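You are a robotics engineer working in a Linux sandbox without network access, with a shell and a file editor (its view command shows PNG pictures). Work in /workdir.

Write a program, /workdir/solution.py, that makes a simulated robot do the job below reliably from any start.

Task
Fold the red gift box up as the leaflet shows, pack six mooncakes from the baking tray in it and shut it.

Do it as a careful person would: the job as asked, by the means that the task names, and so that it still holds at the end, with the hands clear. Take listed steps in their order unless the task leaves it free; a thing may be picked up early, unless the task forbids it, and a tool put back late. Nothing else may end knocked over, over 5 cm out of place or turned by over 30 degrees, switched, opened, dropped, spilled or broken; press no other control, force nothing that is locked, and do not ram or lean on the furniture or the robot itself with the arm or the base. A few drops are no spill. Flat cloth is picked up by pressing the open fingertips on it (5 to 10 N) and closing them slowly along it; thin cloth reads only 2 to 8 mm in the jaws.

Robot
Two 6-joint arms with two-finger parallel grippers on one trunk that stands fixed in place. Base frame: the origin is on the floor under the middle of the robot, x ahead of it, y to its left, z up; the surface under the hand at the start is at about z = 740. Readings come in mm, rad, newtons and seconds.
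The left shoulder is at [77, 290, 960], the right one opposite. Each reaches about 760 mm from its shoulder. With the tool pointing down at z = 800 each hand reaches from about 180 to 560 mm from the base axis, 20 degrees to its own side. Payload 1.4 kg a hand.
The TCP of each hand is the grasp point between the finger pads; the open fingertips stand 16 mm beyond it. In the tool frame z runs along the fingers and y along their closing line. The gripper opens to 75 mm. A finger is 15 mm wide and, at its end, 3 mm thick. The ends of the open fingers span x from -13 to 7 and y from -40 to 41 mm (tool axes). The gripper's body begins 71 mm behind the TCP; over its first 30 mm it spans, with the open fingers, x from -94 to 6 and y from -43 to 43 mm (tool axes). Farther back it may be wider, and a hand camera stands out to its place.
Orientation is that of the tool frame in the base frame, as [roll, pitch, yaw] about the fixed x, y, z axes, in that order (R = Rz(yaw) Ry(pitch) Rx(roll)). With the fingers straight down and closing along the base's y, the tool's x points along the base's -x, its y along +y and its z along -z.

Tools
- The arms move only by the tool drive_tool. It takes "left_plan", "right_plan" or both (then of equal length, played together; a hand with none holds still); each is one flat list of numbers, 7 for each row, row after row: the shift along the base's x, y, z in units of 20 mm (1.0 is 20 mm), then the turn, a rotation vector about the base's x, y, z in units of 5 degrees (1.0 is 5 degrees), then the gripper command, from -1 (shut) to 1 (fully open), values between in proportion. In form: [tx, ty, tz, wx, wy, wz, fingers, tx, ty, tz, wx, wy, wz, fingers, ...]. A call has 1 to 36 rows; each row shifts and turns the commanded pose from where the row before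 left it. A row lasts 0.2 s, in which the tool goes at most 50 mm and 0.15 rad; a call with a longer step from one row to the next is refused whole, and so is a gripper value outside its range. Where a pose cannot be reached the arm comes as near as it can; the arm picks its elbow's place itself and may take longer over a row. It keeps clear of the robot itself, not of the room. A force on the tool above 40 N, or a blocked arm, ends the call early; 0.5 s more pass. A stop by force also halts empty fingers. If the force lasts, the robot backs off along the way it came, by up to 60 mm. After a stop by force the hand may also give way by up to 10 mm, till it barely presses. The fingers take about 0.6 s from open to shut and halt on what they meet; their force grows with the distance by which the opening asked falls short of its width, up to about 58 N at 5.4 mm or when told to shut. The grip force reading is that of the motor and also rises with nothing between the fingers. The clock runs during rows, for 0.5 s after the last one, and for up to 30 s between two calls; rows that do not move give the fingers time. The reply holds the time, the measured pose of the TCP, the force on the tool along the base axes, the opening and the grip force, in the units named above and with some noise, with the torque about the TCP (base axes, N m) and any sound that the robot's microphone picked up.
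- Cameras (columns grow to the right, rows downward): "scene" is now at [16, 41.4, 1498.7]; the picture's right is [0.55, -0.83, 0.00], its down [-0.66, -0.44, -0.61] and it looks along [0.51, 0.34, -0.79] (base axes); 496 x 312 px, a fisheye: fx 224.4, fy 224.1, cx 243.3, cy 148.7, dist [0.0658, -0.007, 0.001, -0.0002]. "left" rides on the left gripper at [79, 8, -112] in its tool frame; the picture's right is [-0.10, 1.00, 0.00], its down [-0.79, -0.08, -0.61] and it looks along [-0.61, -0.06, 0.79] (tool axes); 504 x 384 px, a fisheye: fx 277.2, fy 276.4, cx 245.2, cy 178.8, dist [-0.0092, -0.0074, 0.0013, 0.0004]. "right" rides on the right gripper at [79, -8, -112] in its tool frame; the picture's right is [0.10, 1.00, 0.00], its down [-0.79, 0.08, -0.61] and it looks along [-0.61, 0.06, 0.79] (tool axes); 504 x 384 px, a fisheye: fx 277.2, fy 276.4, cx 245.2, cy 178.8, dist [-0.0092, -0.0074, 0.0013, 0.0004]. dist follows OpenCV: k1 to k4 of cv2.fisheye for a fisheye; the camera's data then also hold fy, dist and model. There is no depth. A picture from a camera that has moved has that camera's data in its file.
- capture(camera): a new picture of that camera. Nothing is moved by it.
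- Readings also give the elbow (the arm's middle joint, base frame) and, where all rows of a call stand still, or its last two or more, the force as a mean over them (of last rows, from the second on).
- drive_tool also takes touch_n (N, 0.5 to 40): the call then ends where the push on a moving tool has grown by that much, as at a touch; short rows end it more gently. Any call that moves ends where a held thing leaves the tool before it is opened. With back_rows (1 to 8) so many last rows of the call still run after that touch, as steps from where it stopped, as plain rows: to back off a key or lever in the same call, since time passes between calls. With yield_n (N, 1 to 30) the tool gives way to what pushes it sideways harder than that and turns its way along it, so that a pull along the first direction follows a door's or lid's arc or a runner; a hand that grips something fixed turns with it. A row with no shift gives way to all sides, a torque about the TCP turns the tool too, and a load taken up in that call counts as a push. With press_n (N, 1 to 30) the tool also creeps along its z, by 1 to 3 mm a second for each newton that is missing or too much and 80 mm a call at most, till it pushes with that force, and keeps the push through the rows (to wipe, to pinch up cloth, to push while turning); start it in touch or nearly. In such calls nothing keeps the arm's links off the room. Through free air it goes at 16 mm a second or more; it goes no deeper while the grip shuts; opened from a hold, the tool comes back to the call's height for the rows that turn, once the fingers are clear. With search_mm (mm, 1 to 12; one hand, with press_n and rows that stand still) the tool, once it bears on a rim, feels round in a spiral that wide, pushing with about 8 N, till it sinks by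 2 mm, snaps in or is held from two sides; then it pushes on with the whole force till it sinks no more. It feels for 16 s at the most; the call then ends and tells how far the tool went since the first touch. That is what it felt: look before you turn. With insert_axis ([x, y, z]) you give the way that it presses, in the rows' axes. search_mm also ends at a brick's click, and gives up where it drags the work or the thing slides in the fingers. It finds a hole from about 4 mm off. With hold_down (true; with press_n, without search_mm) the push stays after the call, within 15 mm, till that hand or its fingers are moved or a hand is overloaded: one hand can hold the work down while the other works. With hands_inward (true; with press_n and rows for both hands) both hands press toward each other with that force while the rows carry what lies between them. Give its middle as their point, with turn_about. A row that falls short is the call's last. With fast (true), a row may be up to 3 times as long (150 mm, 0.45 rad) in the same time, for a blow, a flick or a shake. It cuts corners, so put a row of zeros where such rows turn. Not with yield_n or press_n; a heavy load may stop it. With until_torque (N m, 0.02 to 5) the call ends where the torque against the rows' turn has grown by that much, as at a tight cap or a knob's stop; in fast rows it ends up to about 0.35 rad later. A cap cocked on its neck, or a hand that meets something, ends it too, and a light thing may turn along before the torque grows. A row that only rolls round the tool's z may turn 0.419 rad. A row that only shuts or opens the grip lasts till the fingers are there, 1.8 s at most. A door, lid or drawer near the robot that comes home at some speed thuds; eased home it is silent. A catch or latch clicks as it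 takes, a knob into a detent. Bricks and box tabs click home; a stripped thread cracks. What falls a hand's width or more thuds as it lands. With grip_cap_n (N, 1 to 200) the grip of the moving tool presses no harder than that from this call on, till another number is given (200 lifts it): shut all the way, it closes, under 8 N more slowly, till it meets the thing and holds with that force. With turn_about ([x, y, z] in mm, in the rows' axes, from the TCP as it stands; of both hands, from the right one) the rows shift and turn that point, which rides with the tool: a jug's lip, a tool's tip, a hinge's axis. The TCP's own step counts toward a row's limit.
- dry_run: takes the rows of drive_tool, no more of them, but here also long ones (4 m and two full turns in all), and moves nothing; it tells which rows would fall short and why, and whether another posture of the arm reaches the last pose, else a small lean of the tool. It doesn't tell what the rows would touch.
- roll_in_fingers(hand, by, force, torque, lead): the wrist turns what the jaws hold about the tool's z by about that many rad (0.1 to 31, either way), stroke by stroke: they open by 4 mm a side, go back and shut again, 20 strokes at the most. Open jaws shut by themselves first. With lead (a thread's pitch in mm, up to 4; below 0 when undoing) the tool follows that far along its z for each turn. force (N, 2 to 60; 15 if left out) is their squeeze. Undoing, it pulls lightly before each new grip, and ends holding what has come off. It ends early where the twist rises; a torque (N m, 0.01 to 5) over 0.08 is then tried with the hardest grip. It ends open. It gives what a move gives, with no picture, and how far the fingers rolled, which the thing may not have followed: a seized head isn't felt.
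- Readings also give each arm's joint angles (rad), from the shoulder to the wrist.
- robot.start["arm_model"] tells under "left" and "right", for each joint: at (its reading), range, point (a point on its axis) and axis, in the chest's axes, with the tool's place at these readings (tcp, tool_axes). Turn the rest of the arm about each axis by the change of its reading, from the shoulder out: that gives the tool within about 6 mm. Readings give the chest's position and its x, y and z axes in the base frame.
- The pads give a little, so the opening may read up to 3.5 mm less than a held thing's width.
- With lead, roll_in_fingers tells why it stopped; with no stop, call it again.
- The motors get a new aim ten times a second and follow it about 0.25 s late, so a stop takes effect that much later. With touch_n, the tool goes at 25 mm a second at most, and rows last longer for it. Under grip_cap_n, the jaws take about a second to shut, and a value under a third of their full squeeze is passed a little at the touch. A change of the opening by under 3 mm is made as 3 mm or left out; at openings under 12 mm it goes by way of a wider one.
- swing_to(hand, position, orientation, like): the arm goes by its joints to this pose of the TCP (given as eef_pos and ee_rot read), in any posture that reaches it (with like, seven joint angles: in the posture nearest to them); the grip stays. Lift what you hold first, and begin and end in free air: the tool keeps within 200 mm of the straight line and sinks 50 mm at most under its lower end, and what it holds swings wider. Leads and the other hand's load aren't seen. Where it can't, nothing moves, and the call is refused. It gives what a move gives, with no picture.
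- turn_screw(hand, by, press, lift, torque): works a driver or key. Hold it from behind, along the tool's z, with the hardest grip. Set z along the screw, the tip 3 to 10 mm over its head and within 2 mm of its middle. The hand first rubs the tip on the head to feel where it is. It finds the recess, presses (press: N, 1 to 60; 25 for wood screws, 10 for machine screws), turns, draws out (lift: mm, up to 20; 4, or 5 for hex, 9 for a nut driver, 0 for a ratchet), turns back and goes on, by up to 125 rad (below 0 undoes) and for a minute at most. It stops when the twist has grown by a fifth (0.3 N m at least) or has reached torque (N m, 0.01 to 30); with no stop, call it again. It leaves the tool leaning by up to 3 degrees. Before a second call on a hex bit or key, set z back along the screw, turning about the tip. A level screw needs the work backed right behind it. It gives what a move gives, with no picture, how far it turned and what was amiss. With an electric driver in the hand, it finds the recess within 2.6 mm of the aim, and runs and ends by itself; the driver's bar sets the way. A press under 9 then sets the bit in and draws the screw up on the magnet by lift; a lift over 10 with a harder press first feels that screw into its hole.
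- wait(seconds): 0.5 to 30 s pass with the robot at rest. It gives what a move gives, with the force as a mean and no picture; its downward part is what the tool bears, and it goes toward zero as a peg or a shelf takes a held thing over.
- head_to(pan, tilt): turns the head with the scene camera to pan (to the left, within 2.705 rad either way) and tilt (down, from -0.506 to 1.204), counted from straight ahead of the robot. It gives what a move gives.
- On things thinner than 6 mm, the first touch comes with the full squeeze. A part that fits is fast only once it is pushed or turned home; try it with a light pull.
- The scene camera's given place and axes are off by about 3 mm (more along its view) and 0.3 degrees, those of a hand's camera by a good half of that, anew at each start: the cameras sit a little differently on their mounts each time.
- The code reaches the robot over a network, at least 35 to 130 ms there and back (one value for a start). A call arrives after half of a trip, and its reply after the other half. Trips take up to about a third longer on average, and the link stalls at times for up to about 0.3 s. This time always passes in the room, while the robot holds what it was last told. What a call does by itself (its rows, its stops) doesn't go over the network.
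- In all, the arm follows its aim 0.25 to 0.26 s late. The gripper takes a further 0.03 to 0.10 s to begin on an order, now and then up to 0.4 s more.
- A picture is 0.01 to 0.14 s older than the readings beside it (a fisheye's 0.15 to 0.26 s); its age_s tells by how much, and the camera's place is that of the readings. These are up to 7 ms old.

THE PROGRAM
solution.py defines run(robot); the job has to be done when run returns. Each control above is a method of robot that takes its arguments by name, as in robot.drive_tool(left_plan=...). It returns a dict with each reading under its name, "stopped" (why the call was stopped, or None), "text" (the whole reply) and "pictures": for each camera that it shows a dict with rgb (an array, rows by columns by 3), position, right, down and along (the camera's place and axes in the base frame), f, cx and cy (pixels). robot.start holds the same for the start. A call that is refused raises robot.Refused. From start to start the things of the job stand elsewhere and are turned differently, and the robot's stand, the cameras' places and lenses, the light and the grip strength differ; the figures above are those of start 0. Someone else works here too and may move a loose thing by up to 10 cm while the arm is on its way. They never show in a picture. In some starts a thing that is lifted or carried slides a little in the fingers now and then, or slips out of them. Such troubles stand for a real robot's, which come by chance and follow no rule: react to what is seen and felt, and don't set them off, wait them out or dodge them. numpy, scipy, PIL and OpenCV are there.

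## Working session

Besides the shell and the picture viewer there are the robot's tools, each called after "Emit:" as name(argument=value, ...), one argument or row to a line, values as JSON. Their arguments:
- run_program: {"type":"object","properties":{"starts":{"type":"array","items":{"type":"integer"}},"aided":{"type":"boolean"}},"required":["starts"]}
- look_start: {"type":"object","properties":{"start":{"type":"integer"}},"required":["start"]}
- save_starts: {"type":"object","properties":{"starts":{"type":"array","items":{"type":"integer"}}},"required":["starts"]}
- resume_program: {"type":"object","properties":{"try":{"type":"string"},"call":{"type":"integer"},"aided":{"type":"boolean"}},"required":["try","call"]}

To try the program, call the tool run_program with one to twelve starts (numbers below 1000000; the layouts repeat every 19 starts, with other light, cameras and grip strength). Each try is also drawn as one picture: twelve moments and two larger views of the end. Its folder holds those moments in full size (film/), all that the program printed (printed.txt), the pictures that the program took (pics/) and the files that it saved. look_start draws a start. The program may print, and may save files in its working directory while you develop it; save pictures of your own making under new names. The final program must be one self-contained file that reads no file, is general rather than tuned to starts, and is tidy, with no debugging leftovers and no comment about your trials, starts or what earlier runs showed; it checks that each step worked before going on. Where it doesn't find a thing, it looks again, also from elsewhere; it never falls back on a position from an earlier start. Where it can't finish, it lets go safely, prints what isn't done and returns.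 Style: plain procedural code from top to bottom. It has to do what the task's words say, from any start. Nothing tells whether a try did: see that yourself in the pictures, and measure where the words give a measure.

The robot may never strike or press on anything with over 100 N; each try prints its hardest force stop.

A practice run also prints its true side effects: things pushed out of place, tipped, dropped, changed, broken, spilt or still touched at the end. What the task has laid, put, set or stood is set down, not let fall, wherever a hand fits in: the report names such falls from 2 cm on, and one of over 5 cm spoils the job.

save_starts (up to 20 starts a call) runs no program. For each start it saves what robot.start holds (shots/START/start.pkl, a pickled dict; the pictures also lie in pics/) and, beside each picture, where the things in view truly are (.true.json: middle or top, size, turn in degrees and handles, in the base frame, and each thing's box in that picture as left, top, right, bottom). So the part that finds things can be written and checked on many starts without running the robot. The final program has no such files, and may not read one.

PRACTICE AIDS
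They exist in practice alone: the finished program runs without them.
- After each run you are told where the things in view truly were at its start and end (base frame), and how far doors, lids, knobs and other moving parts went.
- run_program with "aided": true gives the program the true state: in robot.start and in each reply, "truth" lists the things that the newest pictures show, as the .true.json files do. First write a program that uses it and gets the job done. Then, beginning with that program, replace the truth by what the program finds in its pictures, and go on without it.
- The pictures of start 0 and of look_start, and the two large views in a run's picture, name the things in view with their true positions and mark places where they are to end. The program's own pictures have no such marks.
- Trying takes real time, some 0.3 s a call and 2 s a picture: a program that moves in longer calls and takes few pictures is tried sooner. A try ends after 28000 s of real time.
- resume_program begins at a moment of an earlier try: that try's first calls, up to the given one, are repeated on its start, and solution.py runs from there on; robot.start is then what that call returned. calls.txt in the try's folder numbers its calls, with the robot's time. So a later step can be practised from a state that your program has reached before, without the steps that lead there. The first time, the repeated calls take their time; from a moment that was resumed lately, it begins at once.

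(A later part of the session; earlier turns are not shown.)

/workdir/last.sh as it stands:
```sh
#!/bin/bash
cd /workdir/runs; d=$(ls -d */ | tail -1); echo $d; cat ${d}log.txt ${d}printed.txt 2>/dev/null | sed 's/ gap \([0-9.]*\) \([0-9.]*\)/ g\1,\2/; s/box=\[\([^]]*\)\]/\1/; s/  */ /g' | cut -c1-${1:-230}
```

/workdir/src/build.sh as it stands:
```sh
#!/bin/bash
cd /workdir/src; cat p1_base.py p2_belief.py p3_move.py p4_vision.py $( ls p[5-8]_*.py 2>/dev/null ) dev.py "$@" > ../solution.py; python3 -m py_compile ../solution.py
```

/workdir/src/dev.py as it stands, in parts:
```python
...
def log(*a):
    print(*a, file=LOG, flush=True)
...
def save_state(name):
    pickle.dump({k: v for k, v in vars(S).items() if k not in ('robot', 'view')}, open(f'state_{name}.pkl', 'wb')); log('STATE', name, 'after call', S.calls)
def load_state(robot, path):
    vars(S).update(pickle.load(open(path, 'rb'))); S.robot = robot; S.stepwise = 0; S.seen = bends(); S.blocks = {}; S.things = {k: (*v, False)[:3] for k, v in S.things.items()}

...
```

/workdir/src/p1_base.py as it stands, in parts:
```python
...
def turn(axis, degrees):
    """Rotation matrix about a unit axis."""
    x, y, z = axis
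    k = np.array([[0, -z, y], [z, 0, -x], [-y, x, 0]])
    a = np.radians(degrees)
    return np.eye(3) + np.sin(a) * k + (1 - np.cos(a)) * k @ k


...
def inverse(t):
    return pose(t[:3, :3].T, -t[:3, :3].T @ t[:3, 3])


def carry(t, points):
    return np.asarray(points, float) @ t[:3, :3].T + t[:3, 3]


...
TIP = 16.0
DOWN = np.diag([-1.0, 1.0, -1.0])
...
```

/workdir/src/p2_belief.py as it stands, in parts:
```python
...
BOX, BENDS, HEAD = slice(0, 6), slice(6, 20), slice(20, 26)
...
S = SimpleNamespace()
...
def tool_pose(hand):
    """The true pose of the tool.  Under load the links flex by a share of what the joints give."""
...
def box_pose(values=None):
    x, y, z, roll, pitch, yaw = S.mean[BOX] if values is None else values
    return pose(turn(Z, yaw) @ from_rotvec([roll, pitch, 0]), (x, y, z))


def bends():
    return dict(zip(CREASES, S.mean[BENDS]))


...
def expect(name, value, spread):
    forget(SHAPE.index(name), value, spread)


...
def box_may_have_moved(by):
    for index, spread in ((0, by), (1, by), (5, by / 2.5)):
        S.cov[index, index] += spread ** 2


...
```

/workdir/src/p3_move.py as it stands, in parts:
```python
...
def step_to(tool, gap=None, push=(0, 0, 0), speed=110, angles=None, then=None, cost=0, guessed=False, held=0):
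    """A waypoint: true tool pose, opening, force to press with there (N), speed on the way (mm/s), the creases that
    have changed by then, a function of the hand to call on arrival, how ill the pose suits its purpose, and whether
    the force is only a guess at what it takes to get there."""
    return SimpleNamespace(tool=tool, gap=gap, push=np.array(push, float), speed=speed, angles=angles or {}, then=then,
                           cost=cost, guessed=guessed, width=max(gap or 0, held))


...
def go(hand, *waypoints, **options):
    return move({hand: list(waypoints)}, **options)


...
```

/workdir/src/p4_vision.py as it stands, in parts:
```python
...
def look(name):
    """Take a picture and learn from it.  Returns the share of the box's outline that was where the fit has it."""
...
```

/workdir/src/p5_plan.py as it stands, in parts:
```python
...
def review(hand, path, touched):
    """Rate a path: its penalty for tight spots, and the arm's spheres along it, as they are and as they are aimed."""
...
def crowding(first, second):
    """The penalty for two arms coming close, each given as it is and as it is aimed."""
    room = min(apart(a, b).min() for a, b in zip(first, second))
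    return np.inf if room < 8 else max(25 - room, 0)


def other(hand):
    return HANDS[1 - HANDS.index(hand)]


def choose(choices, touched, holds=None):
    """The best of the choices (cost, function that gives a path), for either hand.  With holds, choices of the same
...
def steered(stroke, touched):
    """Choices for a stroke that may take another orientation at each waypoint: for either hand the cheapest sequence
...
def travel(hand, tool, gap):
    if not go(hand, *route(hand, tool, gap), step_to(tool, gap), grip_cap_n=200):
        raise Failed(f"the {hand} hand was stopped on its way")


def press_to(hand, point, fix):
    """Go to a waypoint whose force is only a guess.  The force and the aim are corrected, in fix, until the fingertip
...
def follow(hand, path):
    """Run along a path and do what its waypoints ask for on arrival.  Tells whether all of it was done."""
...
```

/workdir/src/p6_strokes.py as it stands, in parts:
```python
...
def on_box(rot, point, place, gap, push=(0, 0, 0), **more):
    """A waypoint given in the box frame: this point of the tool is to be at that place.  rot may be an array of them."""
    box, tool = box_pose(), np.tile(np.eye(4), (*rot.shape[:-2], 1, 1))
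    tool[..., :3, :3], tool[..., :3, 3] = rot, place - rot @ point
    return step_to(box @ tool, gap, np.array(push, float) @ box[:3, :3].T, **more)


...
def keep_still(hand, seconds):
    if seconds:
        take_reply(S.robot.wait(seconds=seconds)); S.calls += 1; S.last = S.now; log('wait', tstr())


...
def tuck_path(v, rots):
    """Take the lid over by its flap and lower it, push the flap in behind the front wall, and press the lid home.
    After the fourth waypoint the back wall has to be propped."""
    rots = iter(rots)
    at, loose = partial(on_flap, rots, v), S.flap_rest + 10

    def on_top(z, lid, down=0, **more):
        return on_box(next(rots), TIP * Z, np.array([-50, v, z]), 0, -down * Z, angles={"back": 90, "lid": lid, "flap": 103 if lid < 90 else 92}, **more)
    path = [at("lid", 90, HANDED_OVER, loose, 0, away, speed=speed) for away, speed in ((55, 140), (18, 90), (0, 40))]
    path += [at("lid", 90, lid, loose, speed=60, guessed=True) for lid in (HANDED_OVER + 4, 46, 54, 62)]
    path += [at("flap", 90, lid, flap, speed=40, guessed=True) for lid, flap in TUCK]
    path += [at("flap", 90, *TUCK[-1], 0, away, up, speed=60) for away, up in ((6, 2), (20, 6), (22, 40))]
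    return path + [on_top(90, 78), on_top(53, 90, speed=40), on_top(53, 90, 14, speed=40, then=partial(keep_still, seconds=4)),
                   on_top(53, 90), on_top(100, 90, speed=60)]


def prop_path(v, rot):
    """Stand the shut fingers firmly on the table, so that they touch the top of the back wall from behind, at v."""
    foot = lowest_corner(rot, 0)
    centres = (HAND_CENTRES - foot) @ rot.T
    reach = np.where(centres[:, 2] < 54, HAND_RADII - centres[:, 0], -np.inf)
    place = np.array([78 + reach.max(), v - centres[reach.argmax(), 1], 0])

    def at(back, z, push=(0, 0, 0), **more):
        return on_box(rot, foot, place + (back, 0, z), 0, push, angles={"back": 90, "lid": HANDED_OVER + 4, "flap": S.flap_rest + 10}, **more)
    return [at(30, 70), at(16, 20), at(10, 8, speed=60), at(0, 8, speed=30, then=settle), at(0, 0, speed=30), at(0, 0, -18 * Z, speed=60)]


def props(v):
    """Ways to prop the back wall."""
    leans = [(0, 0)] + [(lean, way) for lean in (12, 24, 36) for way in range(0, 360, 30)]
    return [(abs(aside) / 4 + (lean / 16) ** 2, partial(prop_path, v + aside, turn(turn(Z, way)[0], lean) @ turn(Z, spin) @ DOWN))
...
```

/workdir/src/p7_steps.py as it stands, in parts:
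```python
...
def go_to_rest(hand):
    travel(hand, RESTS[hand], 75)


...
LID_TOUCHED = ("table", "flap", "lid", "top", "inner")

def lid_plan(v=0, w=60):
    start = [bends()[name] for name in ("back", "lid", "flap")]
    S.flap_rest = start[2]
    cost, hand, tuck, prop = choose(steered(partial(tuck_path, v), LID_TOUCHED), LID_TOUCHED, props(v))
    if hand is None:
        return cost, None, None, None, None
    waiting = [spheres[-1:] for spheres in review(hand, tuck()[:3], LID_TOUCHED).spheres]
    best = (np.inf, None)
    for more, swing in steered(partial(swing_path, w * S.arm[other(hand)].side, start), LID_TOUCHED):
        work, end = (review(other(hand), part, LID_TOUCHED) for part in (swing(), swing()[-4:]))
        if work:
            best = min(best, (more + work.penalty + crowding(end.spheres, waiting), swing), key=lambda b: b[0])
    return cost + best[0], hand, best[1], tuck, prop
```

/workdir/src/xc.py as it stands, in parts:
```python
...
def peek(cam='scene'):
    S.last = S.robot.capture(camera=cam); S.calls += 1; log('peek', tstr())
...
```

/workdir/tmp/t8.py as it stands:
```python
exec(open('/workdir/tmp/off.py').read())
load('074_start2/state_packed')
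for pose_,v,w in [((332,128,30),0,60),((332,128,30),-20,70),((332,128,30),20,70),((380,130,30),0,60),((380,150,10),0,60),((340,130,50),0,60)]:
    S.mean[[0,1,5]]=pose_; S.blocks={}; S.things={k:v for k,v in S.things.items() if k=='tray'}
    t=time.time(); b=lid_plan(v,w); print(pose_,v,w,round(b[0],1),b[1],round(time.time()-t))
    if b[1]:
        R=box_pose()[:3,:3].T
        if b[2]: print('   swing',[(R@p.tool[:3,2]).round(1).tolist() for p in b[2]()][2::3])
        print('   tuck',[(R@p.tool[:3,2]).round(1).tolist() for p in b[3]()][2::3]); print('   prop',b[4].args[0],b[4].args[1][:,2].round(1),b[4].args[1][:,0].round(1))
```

```bash
cd /workdir/src; cat > x12.py <<'E'
def assume(point, spread=5):
    for name, value in point.angles.items(): expect(name, value, spread)
def shut_lid(robot):
    cost, hand, swing, tuck, prop = lid_plan()
    helper = other(hand); log('PLAN', cost, hand)
    travel(helper, swing()[0].tool, 0); look(helper); peek()
    follow(helper, swing()[:-2]); assume(swing()[-3], 7)
    box_may_have_moved(4); look('scene')
    travel(hand, tuck()[0].tool, 0); look(hand)
    S.view = None; save_state('swung')
    follow(hand, tuck()[:4]); follow(helper, swing()[-2:]); assume(tuck()[3])
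    travel(helper, prop()[0].tool, 0); box_may_have_moved(3); look(helper); look('scene')
    follow(helper, prop()); peek()
    follow(hand, tuck()[4:13]); peek(hand); peek()
    follow(hand, tuck()[13:]); assume(tuck()[-1]); peek()
    go(helper, *[step_to(p.tool, p.gap, speed=80) for p in prop()[-2::-1]])
    for h in (hand, helper): go_to_rest(h)
    look('scene'); keep_still(hand, 10); peek()
@guarded
def run(robot):
    load_state(robot, '/workdir/runs/074_start2/state_packed.pkl'); S.stepwise = 1
    shut_lid(robot)
E
./build.sh xc.py x12.py
```

```text
(no output)
```

Emit:
resume_program(
  try="074_start2",
  call=448,
  aided=true,
)

```text
start 2: the program ran to its end; ended at 1063 s after 71 calls; force stops 0; side effects: none; picture: runs/075_start2/film.png
truly, at the start (base frame, mm): red gift box middle [438.0, 181.0, 741.0], turned -72.0 degrees; mooncake middle [402.0, -154.0, 756.0], turned 135.0 degrees; red gift box inside top [439.0, 182.0, 743.0], turned -72.0 degrees; mooncake middle [322.0, -145.0, 756.0], turned 101.0 degrees; mooncake middle [410.0, -74.0, 756.0], turned 118.0 degrees; mooncake middle [330.0, -66.0, 756.0], turned 84.0 degrees; mooncake middle [489.0, -82.0, 756.0], turned 152.0 degrees; mooncake middle [481.0, -162.0, 756.0], turned 169.0 degrees; baking tray middle [406.0, -114.0, 746.0], turned -96.0 degrees; red gift box inner wall middle [289.0, 133.0, 741.0], turned to -0.0 degrees (shut 90.0, open 0.0); red gift box wall top middle [315.0, 142.0, 741.0], turned to -0.0 degrees (shut 90.0, open 0.0); red gift box front wall middle [341.0, 150.0, 741.0], turned to -0.0 degrees (shut 90.0, open 0.0); red gift box right front ear middle [379.0, 30.0, 741.0], turned to -0.0 degrees (shut 90.0, open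 0.0); red gift box left front ear middle [302.0, 270.0, 741.0], turned to -0.0 degrees (shut 90.0, open 0.0); red gift box right side middle [476.0, 61.0, 741.0], turned to 0.0 degrees (shut 90.0, open 0.0); yellow t-shirt middle [616.0, -312.0, 752.0], its own corners (two of the hem, then the upper outer ends) [[491.0, -241.0, 742.0], [504.0, -238.0, 752.0], [592.0, -322.0, 756.0], [597.0, -338.0, 745.0]], the middle of its top edge [518.0, -383.0, 749.0], 25% lying open
truly, at the end (base frame, mm): red gift box middle [338.0, 126.0, 741.0], turned -60.0 degrees; mooncake middle [279.0, 163.0, 755.0], turned 41.0 degrees; red gift box inside top [339.0, 127.0, 743.0], turned -60.0 degrees; mooncake middle [309.0, 108.0, 755.0], turned 48.0 degrees; mooncake middle [339.0, 60.0, 755.0], turned -167.0 degrees; mooncake middle [332.0, 188.0, 755.0], turned -65.0 degrees; mooncake middle [395.0, 87.0, 755.0], turned -132.0 degrees; mooncake middle [406.0, -153.0, 756.0], turned 137.0 degrees; red gift box left lid wing middle [359.0, 245.0, 851.0], turned to 101.2 degrees (shut 90.0, open 0.0); red gift box lid flap middle [397.0, 159.0, 931.0], turned to 50.1 degrees (shut 90.0, open 0.0); red gift box left side middle [288.0, 214.0, 766.0], turned to 91.0 degrees (shut 90.0, open 0.0); red gift box left back ear middle [366.0, 226.0, 765.0], turned to 89.4 degrees (shut 90.0, open 0.0); red gift box lid middle [422.0, 173.0, 850.0], turned to 47.7 degrees (shut 90.0, open 0.0); red gift box back wall middle [418.0, 171.0, 761.0], turned to 51.2 degrees (shut 90.0, open 0.0); baking tray middle [406.0, -114.0, 746.0], turned -96.0 degrees; red gift box wall top middle [274.0, 89.0, 791.0], turned to 81.8 degrees (shut 90.0, open 0.0)
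truly, parts that move: red gift box inner wall turns from 90 (shut) to 0 (open) degrees: -0 at the start, -0 to 97.4 on the way, 97.3 at the end; red gift box wall top turns from 90 (shut) to 0 (open) degrees: -0 at the start, -0 to 81.8 on the way, 81.8 at the end; red gift box front wall turns from 90 (shut) to 0 (open) degrees: -0 at the start, -0 to 89.5 on the way, 89.5 at the end; red gift box right front ear turns from 90 (shut) to 0 (open) degrees: -0 at the start, -0 to 89.6 on the way, 89.6 at the end; red gift box left front ear turns from 90 (shut) to 0 (open) degrees: -0 at the start, -0 to 89.6 on the way, 89.6 at the end; red gift box right side turns from 90 (shut) to 0 (open) degrees: 0 at the start, 0 to 88.9 on the way, 88.9 at the end; red gift box left lid wing turns from 90 (shut) to 0 (open) degrees: 101.6 at the start, 101.2 to 101.6 on the way, 101.2 at the end; red gift box left side turns from 90 (shut) to 0 (open) degrees: 91.1 at the start, 91 to 91.1 on the way, 91 at the end
```

```bash
cd /workdir; ./last.sh 200 | grep -v gain | sed 's/ g[0-9.]*,[0-9.]* / /'
```

```text
075_start2/
PLAN 25.16712770040126 right
#449 t=966 l tip [270.3 52.1 194.6] e [ 4. -2.1 -3.6] [] F [-6.6 2.1 -1.9] | 338 124 741 29 0 flap=49 lw=102 rw=98 
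#450 look left n=112 ok=0.88 chi=1 box [332. 127.8 29.7] | 338 124 741 29 0 flap=49 lw=102 rw=98
peek 338 124 741 29 0 flap=49 lw=102 rw=98
#452 t=967 l tip [269.1 52.3 194.6] e [ 2.8 -1.9 -3.5] [32, 0, 51] F [ 0.3 -0.3 -0.5] | 338 124 741 29 0 flap=49 lw=102 lid=-1 rw=98 back=32 
#453 t=968 l tip [267.4 54.9 158.8] e [ 1.1 -2.3 -4.3] [32, 0, 51] F [2. 0.6 1.3] | 338 124 741 29 0 flap=49 lw=102 lid=-1 rw=98 back=32 
#454 t=969 l tip [267.4 54.7 125.2] e [ 1.1 -2.5 -2.9] [32, 0, 51] F [0.9 0.2 2.2] | 338 124 741 29 0 flap=49 lw=102 lid=-1 rw=98 back=32 
#455 t=970 l tip [254. 56.2 120.6] e [ 1.7 -1. -7.6] [32, 0, 51] F [ 6.8 -2.2 -0.2] | 337 124 741 30 0 flap=52 lw=102 lid=-1 rw=98 back=33 
#456 t=972 l tip [218.4 57.8 155.7] e [ 2.3 -2.2 -6.6] [44, 1, 53] F [ 4.6 -1.6 0.3] | 337 124 741 30 0 flap=51 lw=102 lid=1 rw=98 back=45 
#457 t=973 l tip [216.1 59.8 157.4] e [ 0.6 -1.5 -8.8] [44, 1, 53] F [-1.1 0.1 -1.6] | 337 124 741 30 0 flap=51 lw=102 lid=1 rw=98 back=45 
#458 t=974 l tip [177.1 59.9 187.5] e [ 0.6 -1.5 -8. ] [55, 2, 55] F [ 2.3 0.4 -0.8] | 337 124 741 30 0 flap=51 lw=102 lid=3 rw=98 back=56 
#459 t=976 l tip [131. 60.8 204.3] e [ 0.1 -0.7 -8.1] [67, 3, 57] F [ 1.5 -0. 0.1] | 337 124 741 30 0 flap=51 lw=102 lid=5 rw=98 back=68 
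#460 t=978 l tip [ 84.4 59.4 210.8] e [ 1.3 -1.6 -6.7] [78, 5, 59] F [ 3.8 -2. 0.9] | 337 124 741 30 0 flap=51 lw=102 lid=7 rw=98 back=80 
#461 t=979 l tip [ 38.4 58.3 205.2] e [ 2.6 -3.1 -5.9] [90, 6, 61] F [ 4.9 -2.8 1.2] | 337 124 741 30 0 flap=54 lw=102 lid=9 rw=98 back=90 top=82 
#462 t=981 l tip [ 1.9 58.5 189.6] e [ 3.6 -3.9 -4.4] [90, 20, 61] F [0. 0.2 1.3] | 337 124 741 30 0 flap=59 lw=102 lid=22 rw=98 top=82 lfe=90 
#463 t=982 l tip [-32.8 60.5 166.5] e [ 1. -2.8 -5.2] [90, 34, 61] F [ 2.1 -1.8 2. ] | 337 124 741 30 0 flap=58 lw=102 lid=37 top=82 lfe=90 
#464 look scene n=223 ok=1.00 chi=0 box [331.9 127.6 29.9] back=90 lid=38 flap=60 | 337 124 741 30 0 flap=58 lw=102 lid=37 top=82 lfe=90
#465 t=986 r tip [-27.2 3.1 241.5] e [ 6.9 3.1 13.4] [] F [-2.1 -0.5 -1.7] | 337 124 741 30 0 flap=57 lw=102 lid=37 top=82 lfe=90 
#466 look right n=138 ok=0.94 chi=4 box [332.2 127.4 29.7] back=90 lid=38 flap=68 | 337 124 741 30 0 flap=57 lw=102 lid=37 top=82 lfe=90
STATE swung after call 466
#467 t=988 r tip [-26.4 2.9 184.3] e [ 3.2 2.9 11. ] [90, 34, 61] F [-0.6 1.2 0.9] | 337 124 741 30 0 flap=57 lw=102 lid=37 rw=98 top=82 lfe=90 
#468 t=989 r tip [-34.3 -0. 165.7] e [ 3.5 -0. 0.1] [90, 38, 61] F [4.7 1.4 0.2] | 337 124 741 30 0 flap=58 lid=39 lw=102 rw=98 top=82 lfe=90 
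#469 t=990 l tip [-44.2 57.8 206.7] e [ 0.9 -2.2 -6.3] [90, 38, 61] F [ 0.6 0.9 -1.9] | 337 124 741 30 0 flap=57 lid=39 rw=98 top=82 lw=102 rfe=90 
#470 t=993 l tip [111.8 -5.2 68.9] e [-1.6 -3.8 -3.2] [] F [-3. 1.2 0.2] | 337 124 741 30 0 flap=57 back=90 lid=39 rw=98 top=82 lw=102 
#471 look left n=118 ok=0.94 chi=1 box [332.5 128.8 30.1] back=89 lid=40 flap=61 | 337 124 741 30 0 flap=57 back=90 lid=39 rw=98 top=82 lw=102 rs=89
#472 look scene n=226 ok=0.83 chi=1 box [332.1 128.1 30.1] back=89 lid=40 flap=61 | 337 124 741 30 0 flap=57 back=90 lid=39 rw=98 top=82 lw=102 rs=89
#473 t=994 l tip [114.2 -3.8 68.2] e [ 0.8 -2.4 -3.9] [90, 38, 61] F [ 3.8 -2.9 0.1] | 337 124 741 30 0 flap=57 back=90 lid=39 rw=98 top=82 lw=102 rs=89 ls=91 
#474 t=996 l tip [102.1 -3.3 18.5] e [ 2.7 -2. -3.6] [90, 38, 61] F [ 2.5 -0.3 1.4] | 337 124 741 30 0 flap=57 back=90 lid=39 rw=98 top=82 lw=102 ls=91 rs=89 
#475 t=996 l tip [95.1 -2.3 4.9] e [ 1.8 -0.9 -5.2] [90, 38, 61] F [ 1.6 -0. 2.7] | 337 124 741 30 0 flap=57 back=90 lid=39 rw=98 top=82 lw=102 ls=91 rs=89 
#476 t=998 l tip [90.2 -3.1 4.6] e [ 6.8 -1.7 -5.5] [90, 38, 61] F [ 4.6 -0.9 0.4] | 337 124 741 30 0 flap=57 back=90 lid=39 rw=98 top=82 ls=91 lw=102 rs=89 
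#477 t=999 l tip [82. -2.1 5.8] e [-1.4 -0.7 -4.3] [90, 38, 61] F [ 1.7 -0.2 -0.7] | 336 123 741 30 0 back=90 flap=58 lid=39 rw=98 top=82 ls=91 rs=89 lw=102 
#478 t=1000 l tip [83.4 -3.2 11.4] e [ 0.1 -1.8 1.3] [90, 38, 61] F [-1. -0.7 -0.7] | 336 123 741 30 0 back=90 flap=58 lid=39 rw=98 top=82 ls=91 rs=89 lw=102 
#479 t=1001 l tip [85.6 -4.8 11.7] e [ 2.2 -3.4 1.6] [90, 38, 61] F [-0.4 0.5 -0.3] | 336 123 741 30 0 back=90 flap=58 lid=39 rw=98 top=82 rs=89 ls=91 lw=102 
#480 t=1002 l tip [85.5 -3.5 10.7] e [ 2.1 -2.2 0.6] [90, 38, 61] F [ 0.7 -1. -1.2] | 336 123 741 30 0 back=90 flap=58 lid=39 rw=98 top=82 rs=89 ls=91 lw=102 
#481 t=1003 l tip [83.1 -2.2 4.1] e [-0.3 -0.8 2. ] [90, 38, 61] F [-3.3 2.4 4.9] | 336 123 741 30 0 back=90 flap=58 lid=39 rw=98 top=82 ls=91 rs=89 lw=102 
#482 t=1004 l tip [83. -3.3 4.1] e [-0.4 -1.9 2. ] [90, 38, 61] F [-2.3 0.2 20.3] | 336 123 741 30 0 back=90 flap=58 lid=38 rw=98 top=82 ls=91 rs=89 lw=102 
peek 336 123 741 30 0 back=90 flap=58 lid=38 rw=98 top=82 ls=91 rs=89 lw=102
#484 t=1006 r tip [-45.4 -0.9 155.9] e [ 7.3 -0.9 7.2] [90, 46, 61] F [ 4.6 -0.7 1. ] | 336 123 741 30 0 back=90 flap=58 lid=44 top=82 rw=98 ls=91 rs=89 lw=102 
#485 t=1006 r tip [-51.1 -0.9 150.3] e [ 6.9 -1.4 3.2] [90, 46, 61] F [4.1 0.1 0.7] | 336 123 741 30 0 back=90 flap=57 lid=46 top=82 rw=98 ls=91 rs=89 lw=102 
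#486 t=1008 r tip [-63.4 -0.3 130.7] e [ 7.9 -1.4 3.4] [90, 54, 61] F [ 4.9 -0.1 1.1] | 336 123 741 30 0 back=90 flap=58 top=82 lid=54 rw=98 ls=91 lw=102 rs=89 
#487 t=1009 r tip [-72.1 -0.1 111.5] e [ 9.5 -1.4 5.8] [90, 62, 61] F [0.6 0.2 2.3] | 336 123 741 30 0 back=90 flap=58 top=82 lid=62 rw=98 ls=91 lw=102 rs=89 
#488 t=1012 r tip [-64.7 -4.2 99.7] e [16. -5.5 4.2] [90, 63, 76] F [0.2 1.7 1.4] | 336 123 741 30 0 back=84 flap=77 top=82 lid=69 rw=98 lw=102 ls=91 rs=89 
#489 t=1013 r tip [-53.3 -1.1 93.5] e [22.1 -5. 11.8] [90, 65, 92] F [-3. 0.5 3.3] | 342 128 741 29 0 back=84 flap=93 top=82 lid=70 rw=98 lw=102 rs=89 ls=91 
#490 t=1014 r tip [-55.7 0.1 92.4] e [20.6 -4.4 10.8] [90, 65, 92] F [-4.3 -1.8 2.5] | 342 129 741 29 0 back=84 flap=90 top=82 lid=70 rw=98 lw=101 rs=89 ls=91 
#491 t=1015 r tip [-59.8 0.6 91.4] e [16.1 -3.8 9.7] [90, 65, 92] F [-0.9 0.2 2. ] | 342 129 741 29 0 back=85 flap=80 top=82 lid=71 rw=98 lw=101 rs=89 ls=91 
#492 t=1017 r tip [-60.8 2.1 84.9] e [12. -2. 10.6] [90, 67, 105] F [-0.8 -0.4 3.6] | 342 129 741 29 0 back=85 flap=78 top=82 lid=74 rw=97 lw=101 rs=89 ls=91 
#493 t=1018 r tip [-62.3 2.4 80.5] e [14.8 -0.4 16.2] [90, 71, 106] F [-0.8 -1. 2.8] | 342 129 741 29 0 back=86 flap=77 top=82 lid=76 rw=97 lw=101 rs=89 ls=91 
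#494 t=1019 r tip [-63.1 2.5 79.9] e [14.3 1.2 15.7] [90, 71, 106] F [-1.5 2. 1.7] | 342 129 741 29 0 back=86 flap=75 top=82 lid=76 rw=97 lw=101 rs=89 ls=91 
#495 t=1020 r tip [-64. 3.1 79.1] e [13.3 3.3 14.8] [90, 71, 106] F [-1.6 1.5 1.5] | 342 129 741 29 0 back=86 flap=74 top=82 lid=76 rw=97 lw=101 rs=89 ls=91 
#496 t=1021 r tip [-65.2 3.3 73.5] e [15.8 5.3 19.4] [90, 75, 105] F [0.2 2.5 2.2] | 342 129 741 29 0 back=86 flap=74 top=82 lid=78 rw=97 lw=101 rs=89 ls=91 
#497 t=1022 r tip [-66. 3.6 73.6] e [14.7 7.6 19.6] [90, 75, 105] F [-1.4 1.3 2.5] | 342 129 741 29 0 back=86 flap=73 top=82 lid=78 rw=97 lw=101 rs=89 ls=91 
#498 t=1023 r tip [-66.8 1.3 71.9] e [13.9 7.4 17.8] [90, 75, 105] F [-1.8 1.6 1.8] | 342 128 741 29 0 back=86 flap=71 top=82 lid=79 rw=97 lw=101 rs=89 ls=91 
#499 t=1025 r tip [-70. -4.6 65.3] e [21.9 2.3 19. ] [90, 78, 103] F [-5.8 0. 3.4] | 343 128 741 29 0 back=86 flap=68 top=82 lid=81 rw=97 rs=89 lw=101 ls=91 
#500 t=1025 r tip [-69.7 -4.5 64.7] e [21.7 -0.3 18.4] [90, 78, 103] F [-3.3 -1.2 2.8] | 343 128 741 29 0 back=86 flap=68 top=82 lid=82 rw=97 rs=89 lw=101 ls=91 
#501 t=1026 r tip [-71.1 -3.1 63.3] e [20.2 -1.7 17. ] [90, 78, 103] F [-1.5 -0. 1.5] | 343 128 741 29 0 back=86 flap=65 top=82 lid=82 rw=97 lw=101 rs=89 ls=91 
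peek 343 128 741 29 0 back=86 flap=65 top=82 lid=82 rw=97 lw=101 rs=89 ls=91
peek back=86 flap=65 top=82 lid=82 rw=97 lw=101 ls=91
#504 t=1028 r tip [-90.7 -0. 65.6] e [ 2.7 -0. 7. ] [90, 78, 103] F [ 2.7 -0.3 -1.6] | back=85 flap=56 top=82 lid=72 rw=97 lw=101 ls=91 
#505 t=1029 r tip [-102.3 1.5 74. ] e [4.8 1.5 8.3] [90, 78, 103] F [ 2. 0.5 -1.1] | back=67 top=82 lid=51 rw=97 lw=101 ls=91 flap=50 
#506 t=1030 r tip [-107.7 3.4 107.8] e [2.1 3.4 7.8] [90, 78, 103] F [0.1 1.1 0.1] | back=67 top=82 lid=51 flap=50 rw=97 lw=101 ls=91 
#507 t=1031 r tip [-44.8 1.1 100.8] e [ 5.2 1.1 10.8] [90, 78, 103] F [-5.5 -0.1 1.1] | back=67 top=82 flap=50 lid=51 rw=97 lw=101 ls=91 
#508 t=1034 r tip [-43.8 1.2 65.5] e [ 6.2 1.2 12.5] [90, 90, 92] F [-0.9 0.2 0.8] | back=67 top=82 lid=51 flap=50 rw=97 ls=91 lw=101 
#509 t=1035 r tip [-55.7 -11.8 37. ] e [ -5.7 -11.8 -16. ] [90, 90, 92] F [ 3.3 0.4 11.6] | back=67 top=82 lid=51 rw=97 lw=101 ls=91 flap=50 
wait back=67 top=82 lid=51 rw=97 lw=101 ls=91 flap=50
#511 t=1041 r tip [-48.4 -0.9 57.5] e [ 1.6 -0.9 4.5] [90, 90, 92] F [ 1.9 1. -1.9] | back=67 top=82 lid=51 flap=50 ls=91 rw=97 lw=101 
#512 t=1043 r tip [-45.4 1.2 107.3] e [4.6 1.2 7.3] [90, 90, 92] F [ 4.6 -0.6 -2.4] | back=67 top=82 flap=50 lid=51 rw=97 lw=101 ls=91 
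peek 339 126 741 29 0 back=67 top=82 flap=50 lid=51 rw=97
#514 t=1045 l tip [113.8 -3.7 62.8] e [ 0.5 -2.3 -9.3] [] F [ 0.3 0.3 -1.3] | 338 126 741 30 0 lid=48 back=51 top=82 rw=97 lw=101 
#515 t=1049 r tip [-247.3 -371.5 255.4] e [ 5.4 -0.1 11.4] [] F [-0.2 1.4 -1.4] | 338 126 741 30 0 lid=48 back=51 rw=97 lw=101 ls=91 
#516 t=1052 l tip [ 98.3 267.3 239.8] e [ 1.8 -2.7 -4.2] [] F [ 3.2 -0.9 1. ] | 338 126 741 30 0 lw=101 ls=91 lid=48 back=51 top=82 
#517 look scene n=397 ok=0.73 chi=3 box [332.1 128.4 30.1] back=84 lid=85 flap=92 | 338 126 741 30 0 lw=101 ls=91 lid=48 back=51 top=82
wait 338 126 741 30 0 lw=101 ls=91 lid=48 back=51 top=82
peek 338 126 741 30 0 lw=101 ls=91 lid=48 back=51 top=82
```

```bash
cd /workdir/runs/075_start2; ls pics | grep png | tail -12 | tr '\n' ' '; python3 - <<'E'
import cv2, glob, numpy as np
fs=sorted(glob.glob('pics/*.png'))
print(len(fs))
sel=fs[-6:-3]
ims=[cv2.imread(f) for f in sel]; print(sel)
out=[]
for f,im in zip(sel,ims):
    if 'scene' in f: im=cv2.resize(im[60:220,140:340],None,fx=3,fy=3,interpolation=cv2.INTER_CUBIC)
    else: im=cv2.resize(im,(630,480))
    out.append(np.clip(im*1.6,0,255).astype(np.uint8))
cv2.imwrite('/workdir/tmp/a.png',np.hstack(out))
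E
```

```text
519_left.png 520_scene.png 533_scene.png 535_right.png 540_left.png 541_scene.png 552_scene.png 571_right.png 572_scene.png 582_scene.png 586_scene.png 588_scene.png 13
['pics/552_scene.png', 'pics/571_right.png', 'pics/572_scene.png']
```

View /workdir/tmp/a.png

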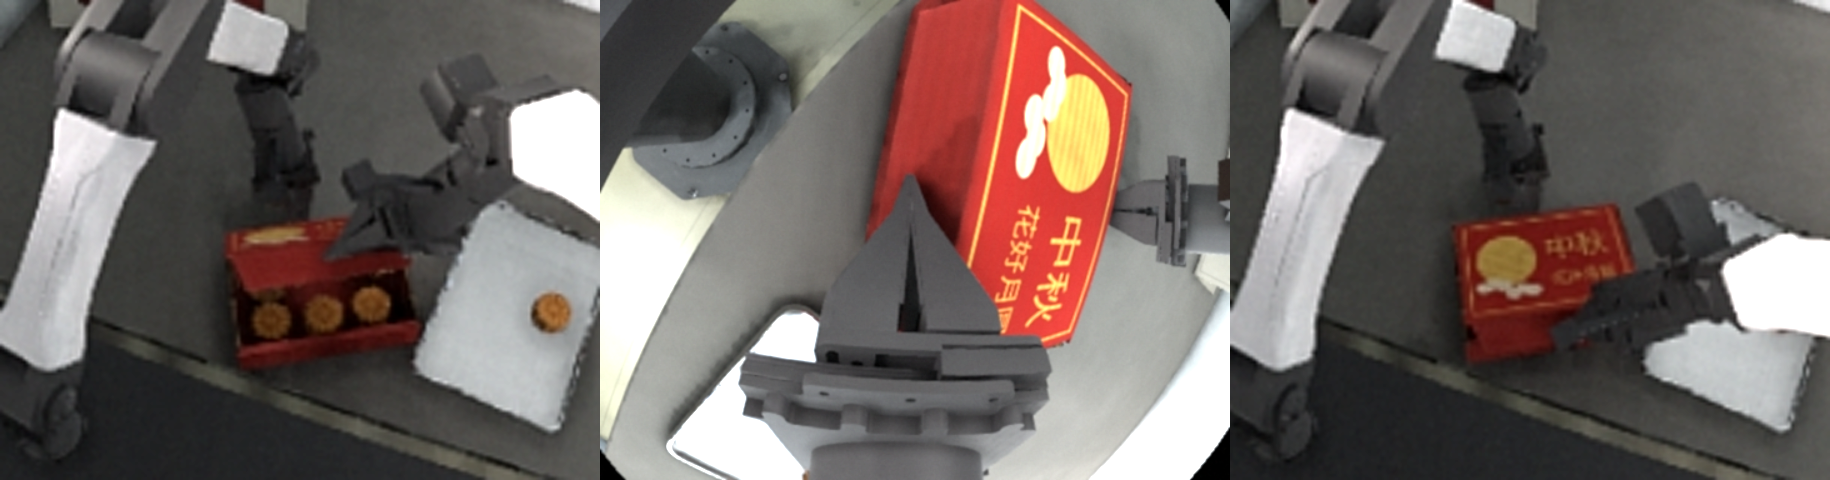

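```bash
cd /workdir/src; python3 - <<'E'
s=open('p6_strokes.py').read()
a=s.index("def prop_path")
s=s[:a]+'''def prop_path(v, rot):
    """Stand the open fingers firmly on the table, so that their straight edges touch the back wall's top from behind."""
    rise = rot[:, 2] * 46 / rot[2, 2]
    place = np.array([78.5 - rise[0], v - rise[1], 30 * abs(rot[2, 1])])

    def at(back, z, push=(0, 0, 0), **more):
        return on_box(rot, np.array([6, 0, TIP]), place + (back, 0, z), 60, push, angles={"back": 90, "lid": 62, "flap": S.flap_rest + 10}, **more)
    return [at(30, 75), at(12, 25), at(6, 10, speed=60, then=settle), at(0, 4, speed=30), at(0, 0, speed=30), at(0, 0, -18 * Z, speed=60)]


def props(v):
    """Ways to prop the back wall."""
    return [(abs(aside) / 6 + (lean / 6) ** 2 + (roll / 6) ** 2, partial(prop_path, v + aside, turn(Y, -lean) @ turn(X, roll) @ DOWN))
            for aside in (0, -15, 15) for lean in (2, 8, 14) for roll in (0, -10, 10, -20, 20)]
'''
s=s.replace("After the fourth waypoint the back wall","After the seventh waypoint the back wall")
open('p6_strokes.py','w').write(s)
s=open('p7_steps.py').read()
a=s.index("def lid_plan")
s=s[:a]+'''def lid_plan(v=0, w=60):
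    start = [bends()[name] for name in ("back", "lid", "flap")]
    S.flap_rest = start[2]
    tucks = {partial(lambda tuck: tuck()[6:], tuck): (cost, tuck) for cost, tuck in steered(partial(tuck_path, v), LID_TOUCHED)}
    cost, hand, end, prop = choose([(cost, end) for end, (cost, _) in tucks.items()], LID_TOUCHED, props(v))
    if hand is None:
        return cost, None, None, None, None
    tuck = tucks[end][1]
    waiting = [spheres[-1:] for spheres in review(hand, tuck()[:3], LID_TOUCHED).spheres]
    best = (np.inf, None)
    for more, swing in steered(partial(swing_path, w * S.arm[other(hand)].side, start), LID_TOUCHED):
        work, end = (review(other(hand), part, LID_TOUCHED) for part in (swing(), swing()[-4:]))
        if work:
            best = min(best, (more + work.penalty + crowding(end.spheres, waiting), swing), key=lambda b: b[0])
    return cost + best[0], hand, best[1], tuck, prop
'''
open('p7_steps.py','w').write(s)
E
./build.sh xc.py x12.py; cd ../tmp; OMP_NUM_THREADS=1 python3 t8.py
```

```text
(332, 128, 30) 0 60 33.1 right 5
   swing [[0.0, -0.2, -1.0], [0.0, -0.2, -1.0], [0.0, -0.2, -1.0], [-0.2, -0.1, -1.0]]
   tuck [[0.0, 0.6, -0.8], [-0.0, 0.5, -0.9], [0.3, 0.4, -0.9], [0.3, 0.4, -0.9], [0.3, 0.6, -0.8], [0.2, 0.6, -0.8], [0.2, 0.7, -0.6]]
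   prop 15 [ 0.  -0.2 -1. ] [-1.  0. -0.]
(332, 128, 30) -20 70 inf None 3
(332, 128, 30) 20 70 35.9 right 4
   swing [[0.0, -0.5, -0.9], [-0.2, -0.5, -0.9], [-0.5, -0.6, -0.6], [-0.6, -0.3, -0.8]]
   tuck [[-0.0, 0.5, -0.9], [-0.0, 0.5, -0.9], [0.3, 0.4, -0.9], [0.3, 0.4, -0.9], [0.2, 0.5, -0.9], [-0.0, 0.5, -0.9], [0.0, 0.6, -0.8]]
   prop 35 [ 0.  -0.2 -1. ] [-1.  0. -0.]
(380, 130, 30) 0 60 37.7 right 4
   swing [[0.2, -0.5, -0.9], [0.0, -0.6, -0.8], [0.0, -0.6, -0.8], [0.0, -0.6, -0.8]]
   tuck [[0.2, 0.6, -0.8], [0.2, 0.6, -0.8], [0.3, 0.4, -0.9], [0.3, 0.4, -0.9], [0.3, 0.6, -0.8], [0.3, 0.6, -0.8], [0.3, 0.7, -0.6]]
   prop 15 [ 0.  -0.2 -1. ] [-1.  0. -0.]
(380, 150, 10) 0 60 40.9 right 4
   swing [[0.4, -0.2, -0.9], [0.3, -0.4, -0.9], [0.2, -0.6, -0.8], [0.2, -0.6, -0.8]]
   tuck [[-0.0, 0.6, -0.8], [-0.0, 0.5, -0.9], [0.3, 0.4, -0.9], [0.5, 0.5, -0.8], [0.5, 0.5, -0.8], [0.2, 0.6, -0.8], [-0.0, 0.6, -0.8]]
   prop 15 [ 0.  -0.2 -1. ] [-1.  0. -0.]
(340, 130, 50) 0 60 inf right 4
   tuck [[0.2, 0.1, -1.0], [0.2, 0.1, -1.0], [0.2, 0.1, -1.0], [0.2, 0.1, -1.0], [0.2, 0.1, -1.0], [0.3, 0.2, -0.9], [0.3, 0.2, -0.9]]
   prop 15 [ 0.  -0.2 -1. ] [-1.  0. -0.]
```

```bash
cd /workdir/runs; grep -n capture 075_start2/calls.txt | tail -13 | tr '\n' ';'; echo; grep -n capture 074_start2/calls.txt | tail -4| tr '\n' ';'; wc -l 074_start2/calls.txt; head -3 074_start2/calls.txt; grep -c . 073_start2/calls.txt 070_start2/calls.txt
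```

```text
448:448 953.5 s capture;450:450 965.8 s capture;451:451 966.1 s capture;464:464 982.4 s capture;466:466 986.0 s capture;471:471 992.8 s capture;472:472 993.1 s capture;483:483 1004.3 s capture;502:502 1026.4 s capture;503:503 1026.6 s capture;513:513 1042.8 s capture;517:517 1052.2 s capture;519:519 1063.2 s capture;
427:427 918.3 s capture;429:429 922.0 s capture;438:438 936.0 s capture;448:448 951.2 s capture;448 074_start2/calls.txt
1 2.5 s drive_tool
2 3.8 s head_to
3 3.9 s capture
073_start2/calls.txt:441
070_start2/calls.txt:459
```

```bash
cd /workdir/src; cat > x12.py <<'E'
def assume(point, spread=5):
    for name, value in point.angles.items(): expect(name, value, spread)
def where(hand): log('   at', hand, carry(inverse(box_pose()) @ tool_pose(hand), TIP * Z), S.now[hand + '_contact_force'])
def shut_lid(robot):
    keep = S.mean.copy(); S.mean[BENDS][3:6] = 32, 0, S.flap_rest
    cost, hand, swing, tuck, prop = lid_plan(); S.mean = keep
    helper = other(hand); log('PLAN', cost, hand)
    follow(hand, tuck()[:4]); follow(helper, swing()[-2:]); assume(tuck()[3])
    go_to_rest(helper)
    follow(hand, tuck()[4:7]); assume(tuck()[6])
    travel(helper, prop()[0].tool, 60); box_may_have_moved(3); look(helper); look('scene')
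    follow(helper, prop()); peek()
    S.view = None; save_state('propped')
    for p in tuck()[7:13]:
        press_to(hand, p, SimpleNamespace(gain=1, offset=np.zeros(3))); where(helper)
    peek(hand); peek()
    follow(hand, tuck()[13:]); assume(tuck()[-1]); peek()
    go(helper, *[step_to(p.tool, p.gap, speed=80) for p in prop()[-2::-1]])
    for h in (hand, helper): go_to_rest(h)
    look('scene'); keep_still(hand, 10); peek()
@guarded
def run(robot):
    load_state(robot, '/workdir/runs/075_start2/state_swung.pkl'); S.stepwise = 1
    shut_lid(robot)
E
./build.sh xc.py x12.py
```

```text
(no output)
```

Emit:
resume_program(
  try="075_start2",
  call=466,
  aided=true,
)

```text
start 2: the program ran to its end; ended at 1071 s after 53 calls; force stops 0; side effects: none; picture: runs/076_start2/film.png
truly, at the start (base frame, mm): red gift box middle [438.0, 181.0, 741.0], turned -72.0 degrees; mooncake middle [402.0, -154.0, 756.0], turned 135.0 degrees; red gift box inside top [439.0, 182.0, 743.0], turned -72.0 degrees; mooncake middle [322.0, -145.0, 756.0], turned 101.0 degrees; mooncake middle [410.0, -74.0, 756.0], turned 118.0 degrees; mooncake middle [330.0, -66.0, 756.0], turned 84.0 degrees; mooncake middle [489.0, -82.0, 756.0], turned 152.0 degrees; mooncake middle [481.0, -162.0, 756.0], turned 169.0 degrees; baking tray middle [406.0, -114.0, 746.0], turned -96.0 degrees; red gift box inner wall middle [289.0, 133.0, 741.0], turned to -0.0 degrees (shut 90.0, open 0.0); red gift box wall top middle [315.0, 142.0, 741.0], turned to -0.0 degrees (shut 90.0, open 0.0); red gift box front wall middle [341.0, 150.0, 741.0], turned to -0.0 degrees (shut 90.0, open 0.0); red gift box right front ear middle [379.0, 30.0, 741.0], turned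 to -0.0 degrees (shut 90.0, open 0.0); red gift box left front ear middle [302.0, 270.0, 741.0], turned to -0.0 degrees (shut 90.0, open 0.0); red gift box right side middle [476.0, 61.0, 741.0], turned to 0.0 degrees (shut 90.0, open 0.0); yellow t-shirt middle [616.0, -312.0, 752.0], its own corners (two of the hem, then the upper outer ends) [[491.0, -241.0, 742.0], [504.0, -238.0, 752.0], [592.0, -322.0, 756.0], [597.0, -338.0, 745.0]], the middle of its top edge [518.0, -383.0, 749.0], 25% lying open
truly, at the end (base frame, mm): red gift box middle [334.0, 124.0, 741.0], turned -53.0 degrees; mooncake middle [271.0, 154.0, 755.0], turned 48.0 degrees; red gift box inside top [336.0, 125.0, 743.0], turned -53.0 degrees; mooncake middle [307.0, 104.0, 755.0], turned 55.0 degrees; mooncake middle [343.0, 59.0, 755.0], turned -161.0 degrees; mooncake middle [321.0, 186.0, 755.0], turned -58.0 degrees; mooncake middle [395.0, 91.0, 755.0], turned -125.0 degrees; mooncake middle [406.0, -153.0, 756.0], turned 137.0 degrees; red gift box left lid wing middle [339.0, 244.0, 849.0], turned to 101.3 degrees (shut 90.0, open 0.0); red gift box lid flap middle [382.0, 160.0, 923.0], turned to 69.6 degrees (shut 90.0, open 0.0); red gift box lid middle [409.0, 180.0, 850.0], turned to 50.9 degrees (shut 90.0, open 0.0); red gift box left back ear middle [349.0, 227.0, 765.0], turned to 89.2 degrees (shut 90.0, open 0.0); red gift box left side middle [274.0, 205.0, 766.0], turned to 91.0 degrees (shut 90.0, open 0.0); red gift box back wall middle [408.0, 180.0, 761.0], turned to 50.5 degrees (shut 90.0, open 0.0); baking tray middle [406.0, -114.0, 746.0], turned -96.0 degrees; red gift box right lid wing middle [451.0, 94.0, 849.0], turned to 98.0 degrees (shut 90.0, open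 0.0)
truly, parts that move: red gift box inner wall turns from 90 (shut) to 0 (open) degrees: -0 at the start, -0 to 97.3 on the way, 97.3 at the end; red gift box wall top turns from 90 (shut) to 0 (open) degrees: -0 at the start, -0 to 81.8 on the way, 81.8 at the end; red gift box front wall turns from 90 (shut) to 0 (open) degrees: -0 at the start, -0 to 89.5 on the way, 89.5 at the end; red gift box right front ear turns from 90 (shut) to 0 (open) degrees: -0 at the start, -0 to -0 on the way, -0 at the end; red gift box left front ear turns from 90 (shut) to 0 (open) degrees: -0 at the start, -0 to -0 on the way, -0 at the end; red gift box right side turns from 90 (shut) to 0 (open) degrees: 0 at the start, 0 to 88.9 on the way, 88.9 at the end; red gift box left lid wing turns from 90 (shut) to 0 (open) degrees: 101.6 at the start, 101.3 to 101.6 on the way, 101.3 at the end; red gift box left side turns from 90 (shut) to 0 (open) degrees: 91.1 at the start, 91 to 91.1 on the way, 91 at the end
```

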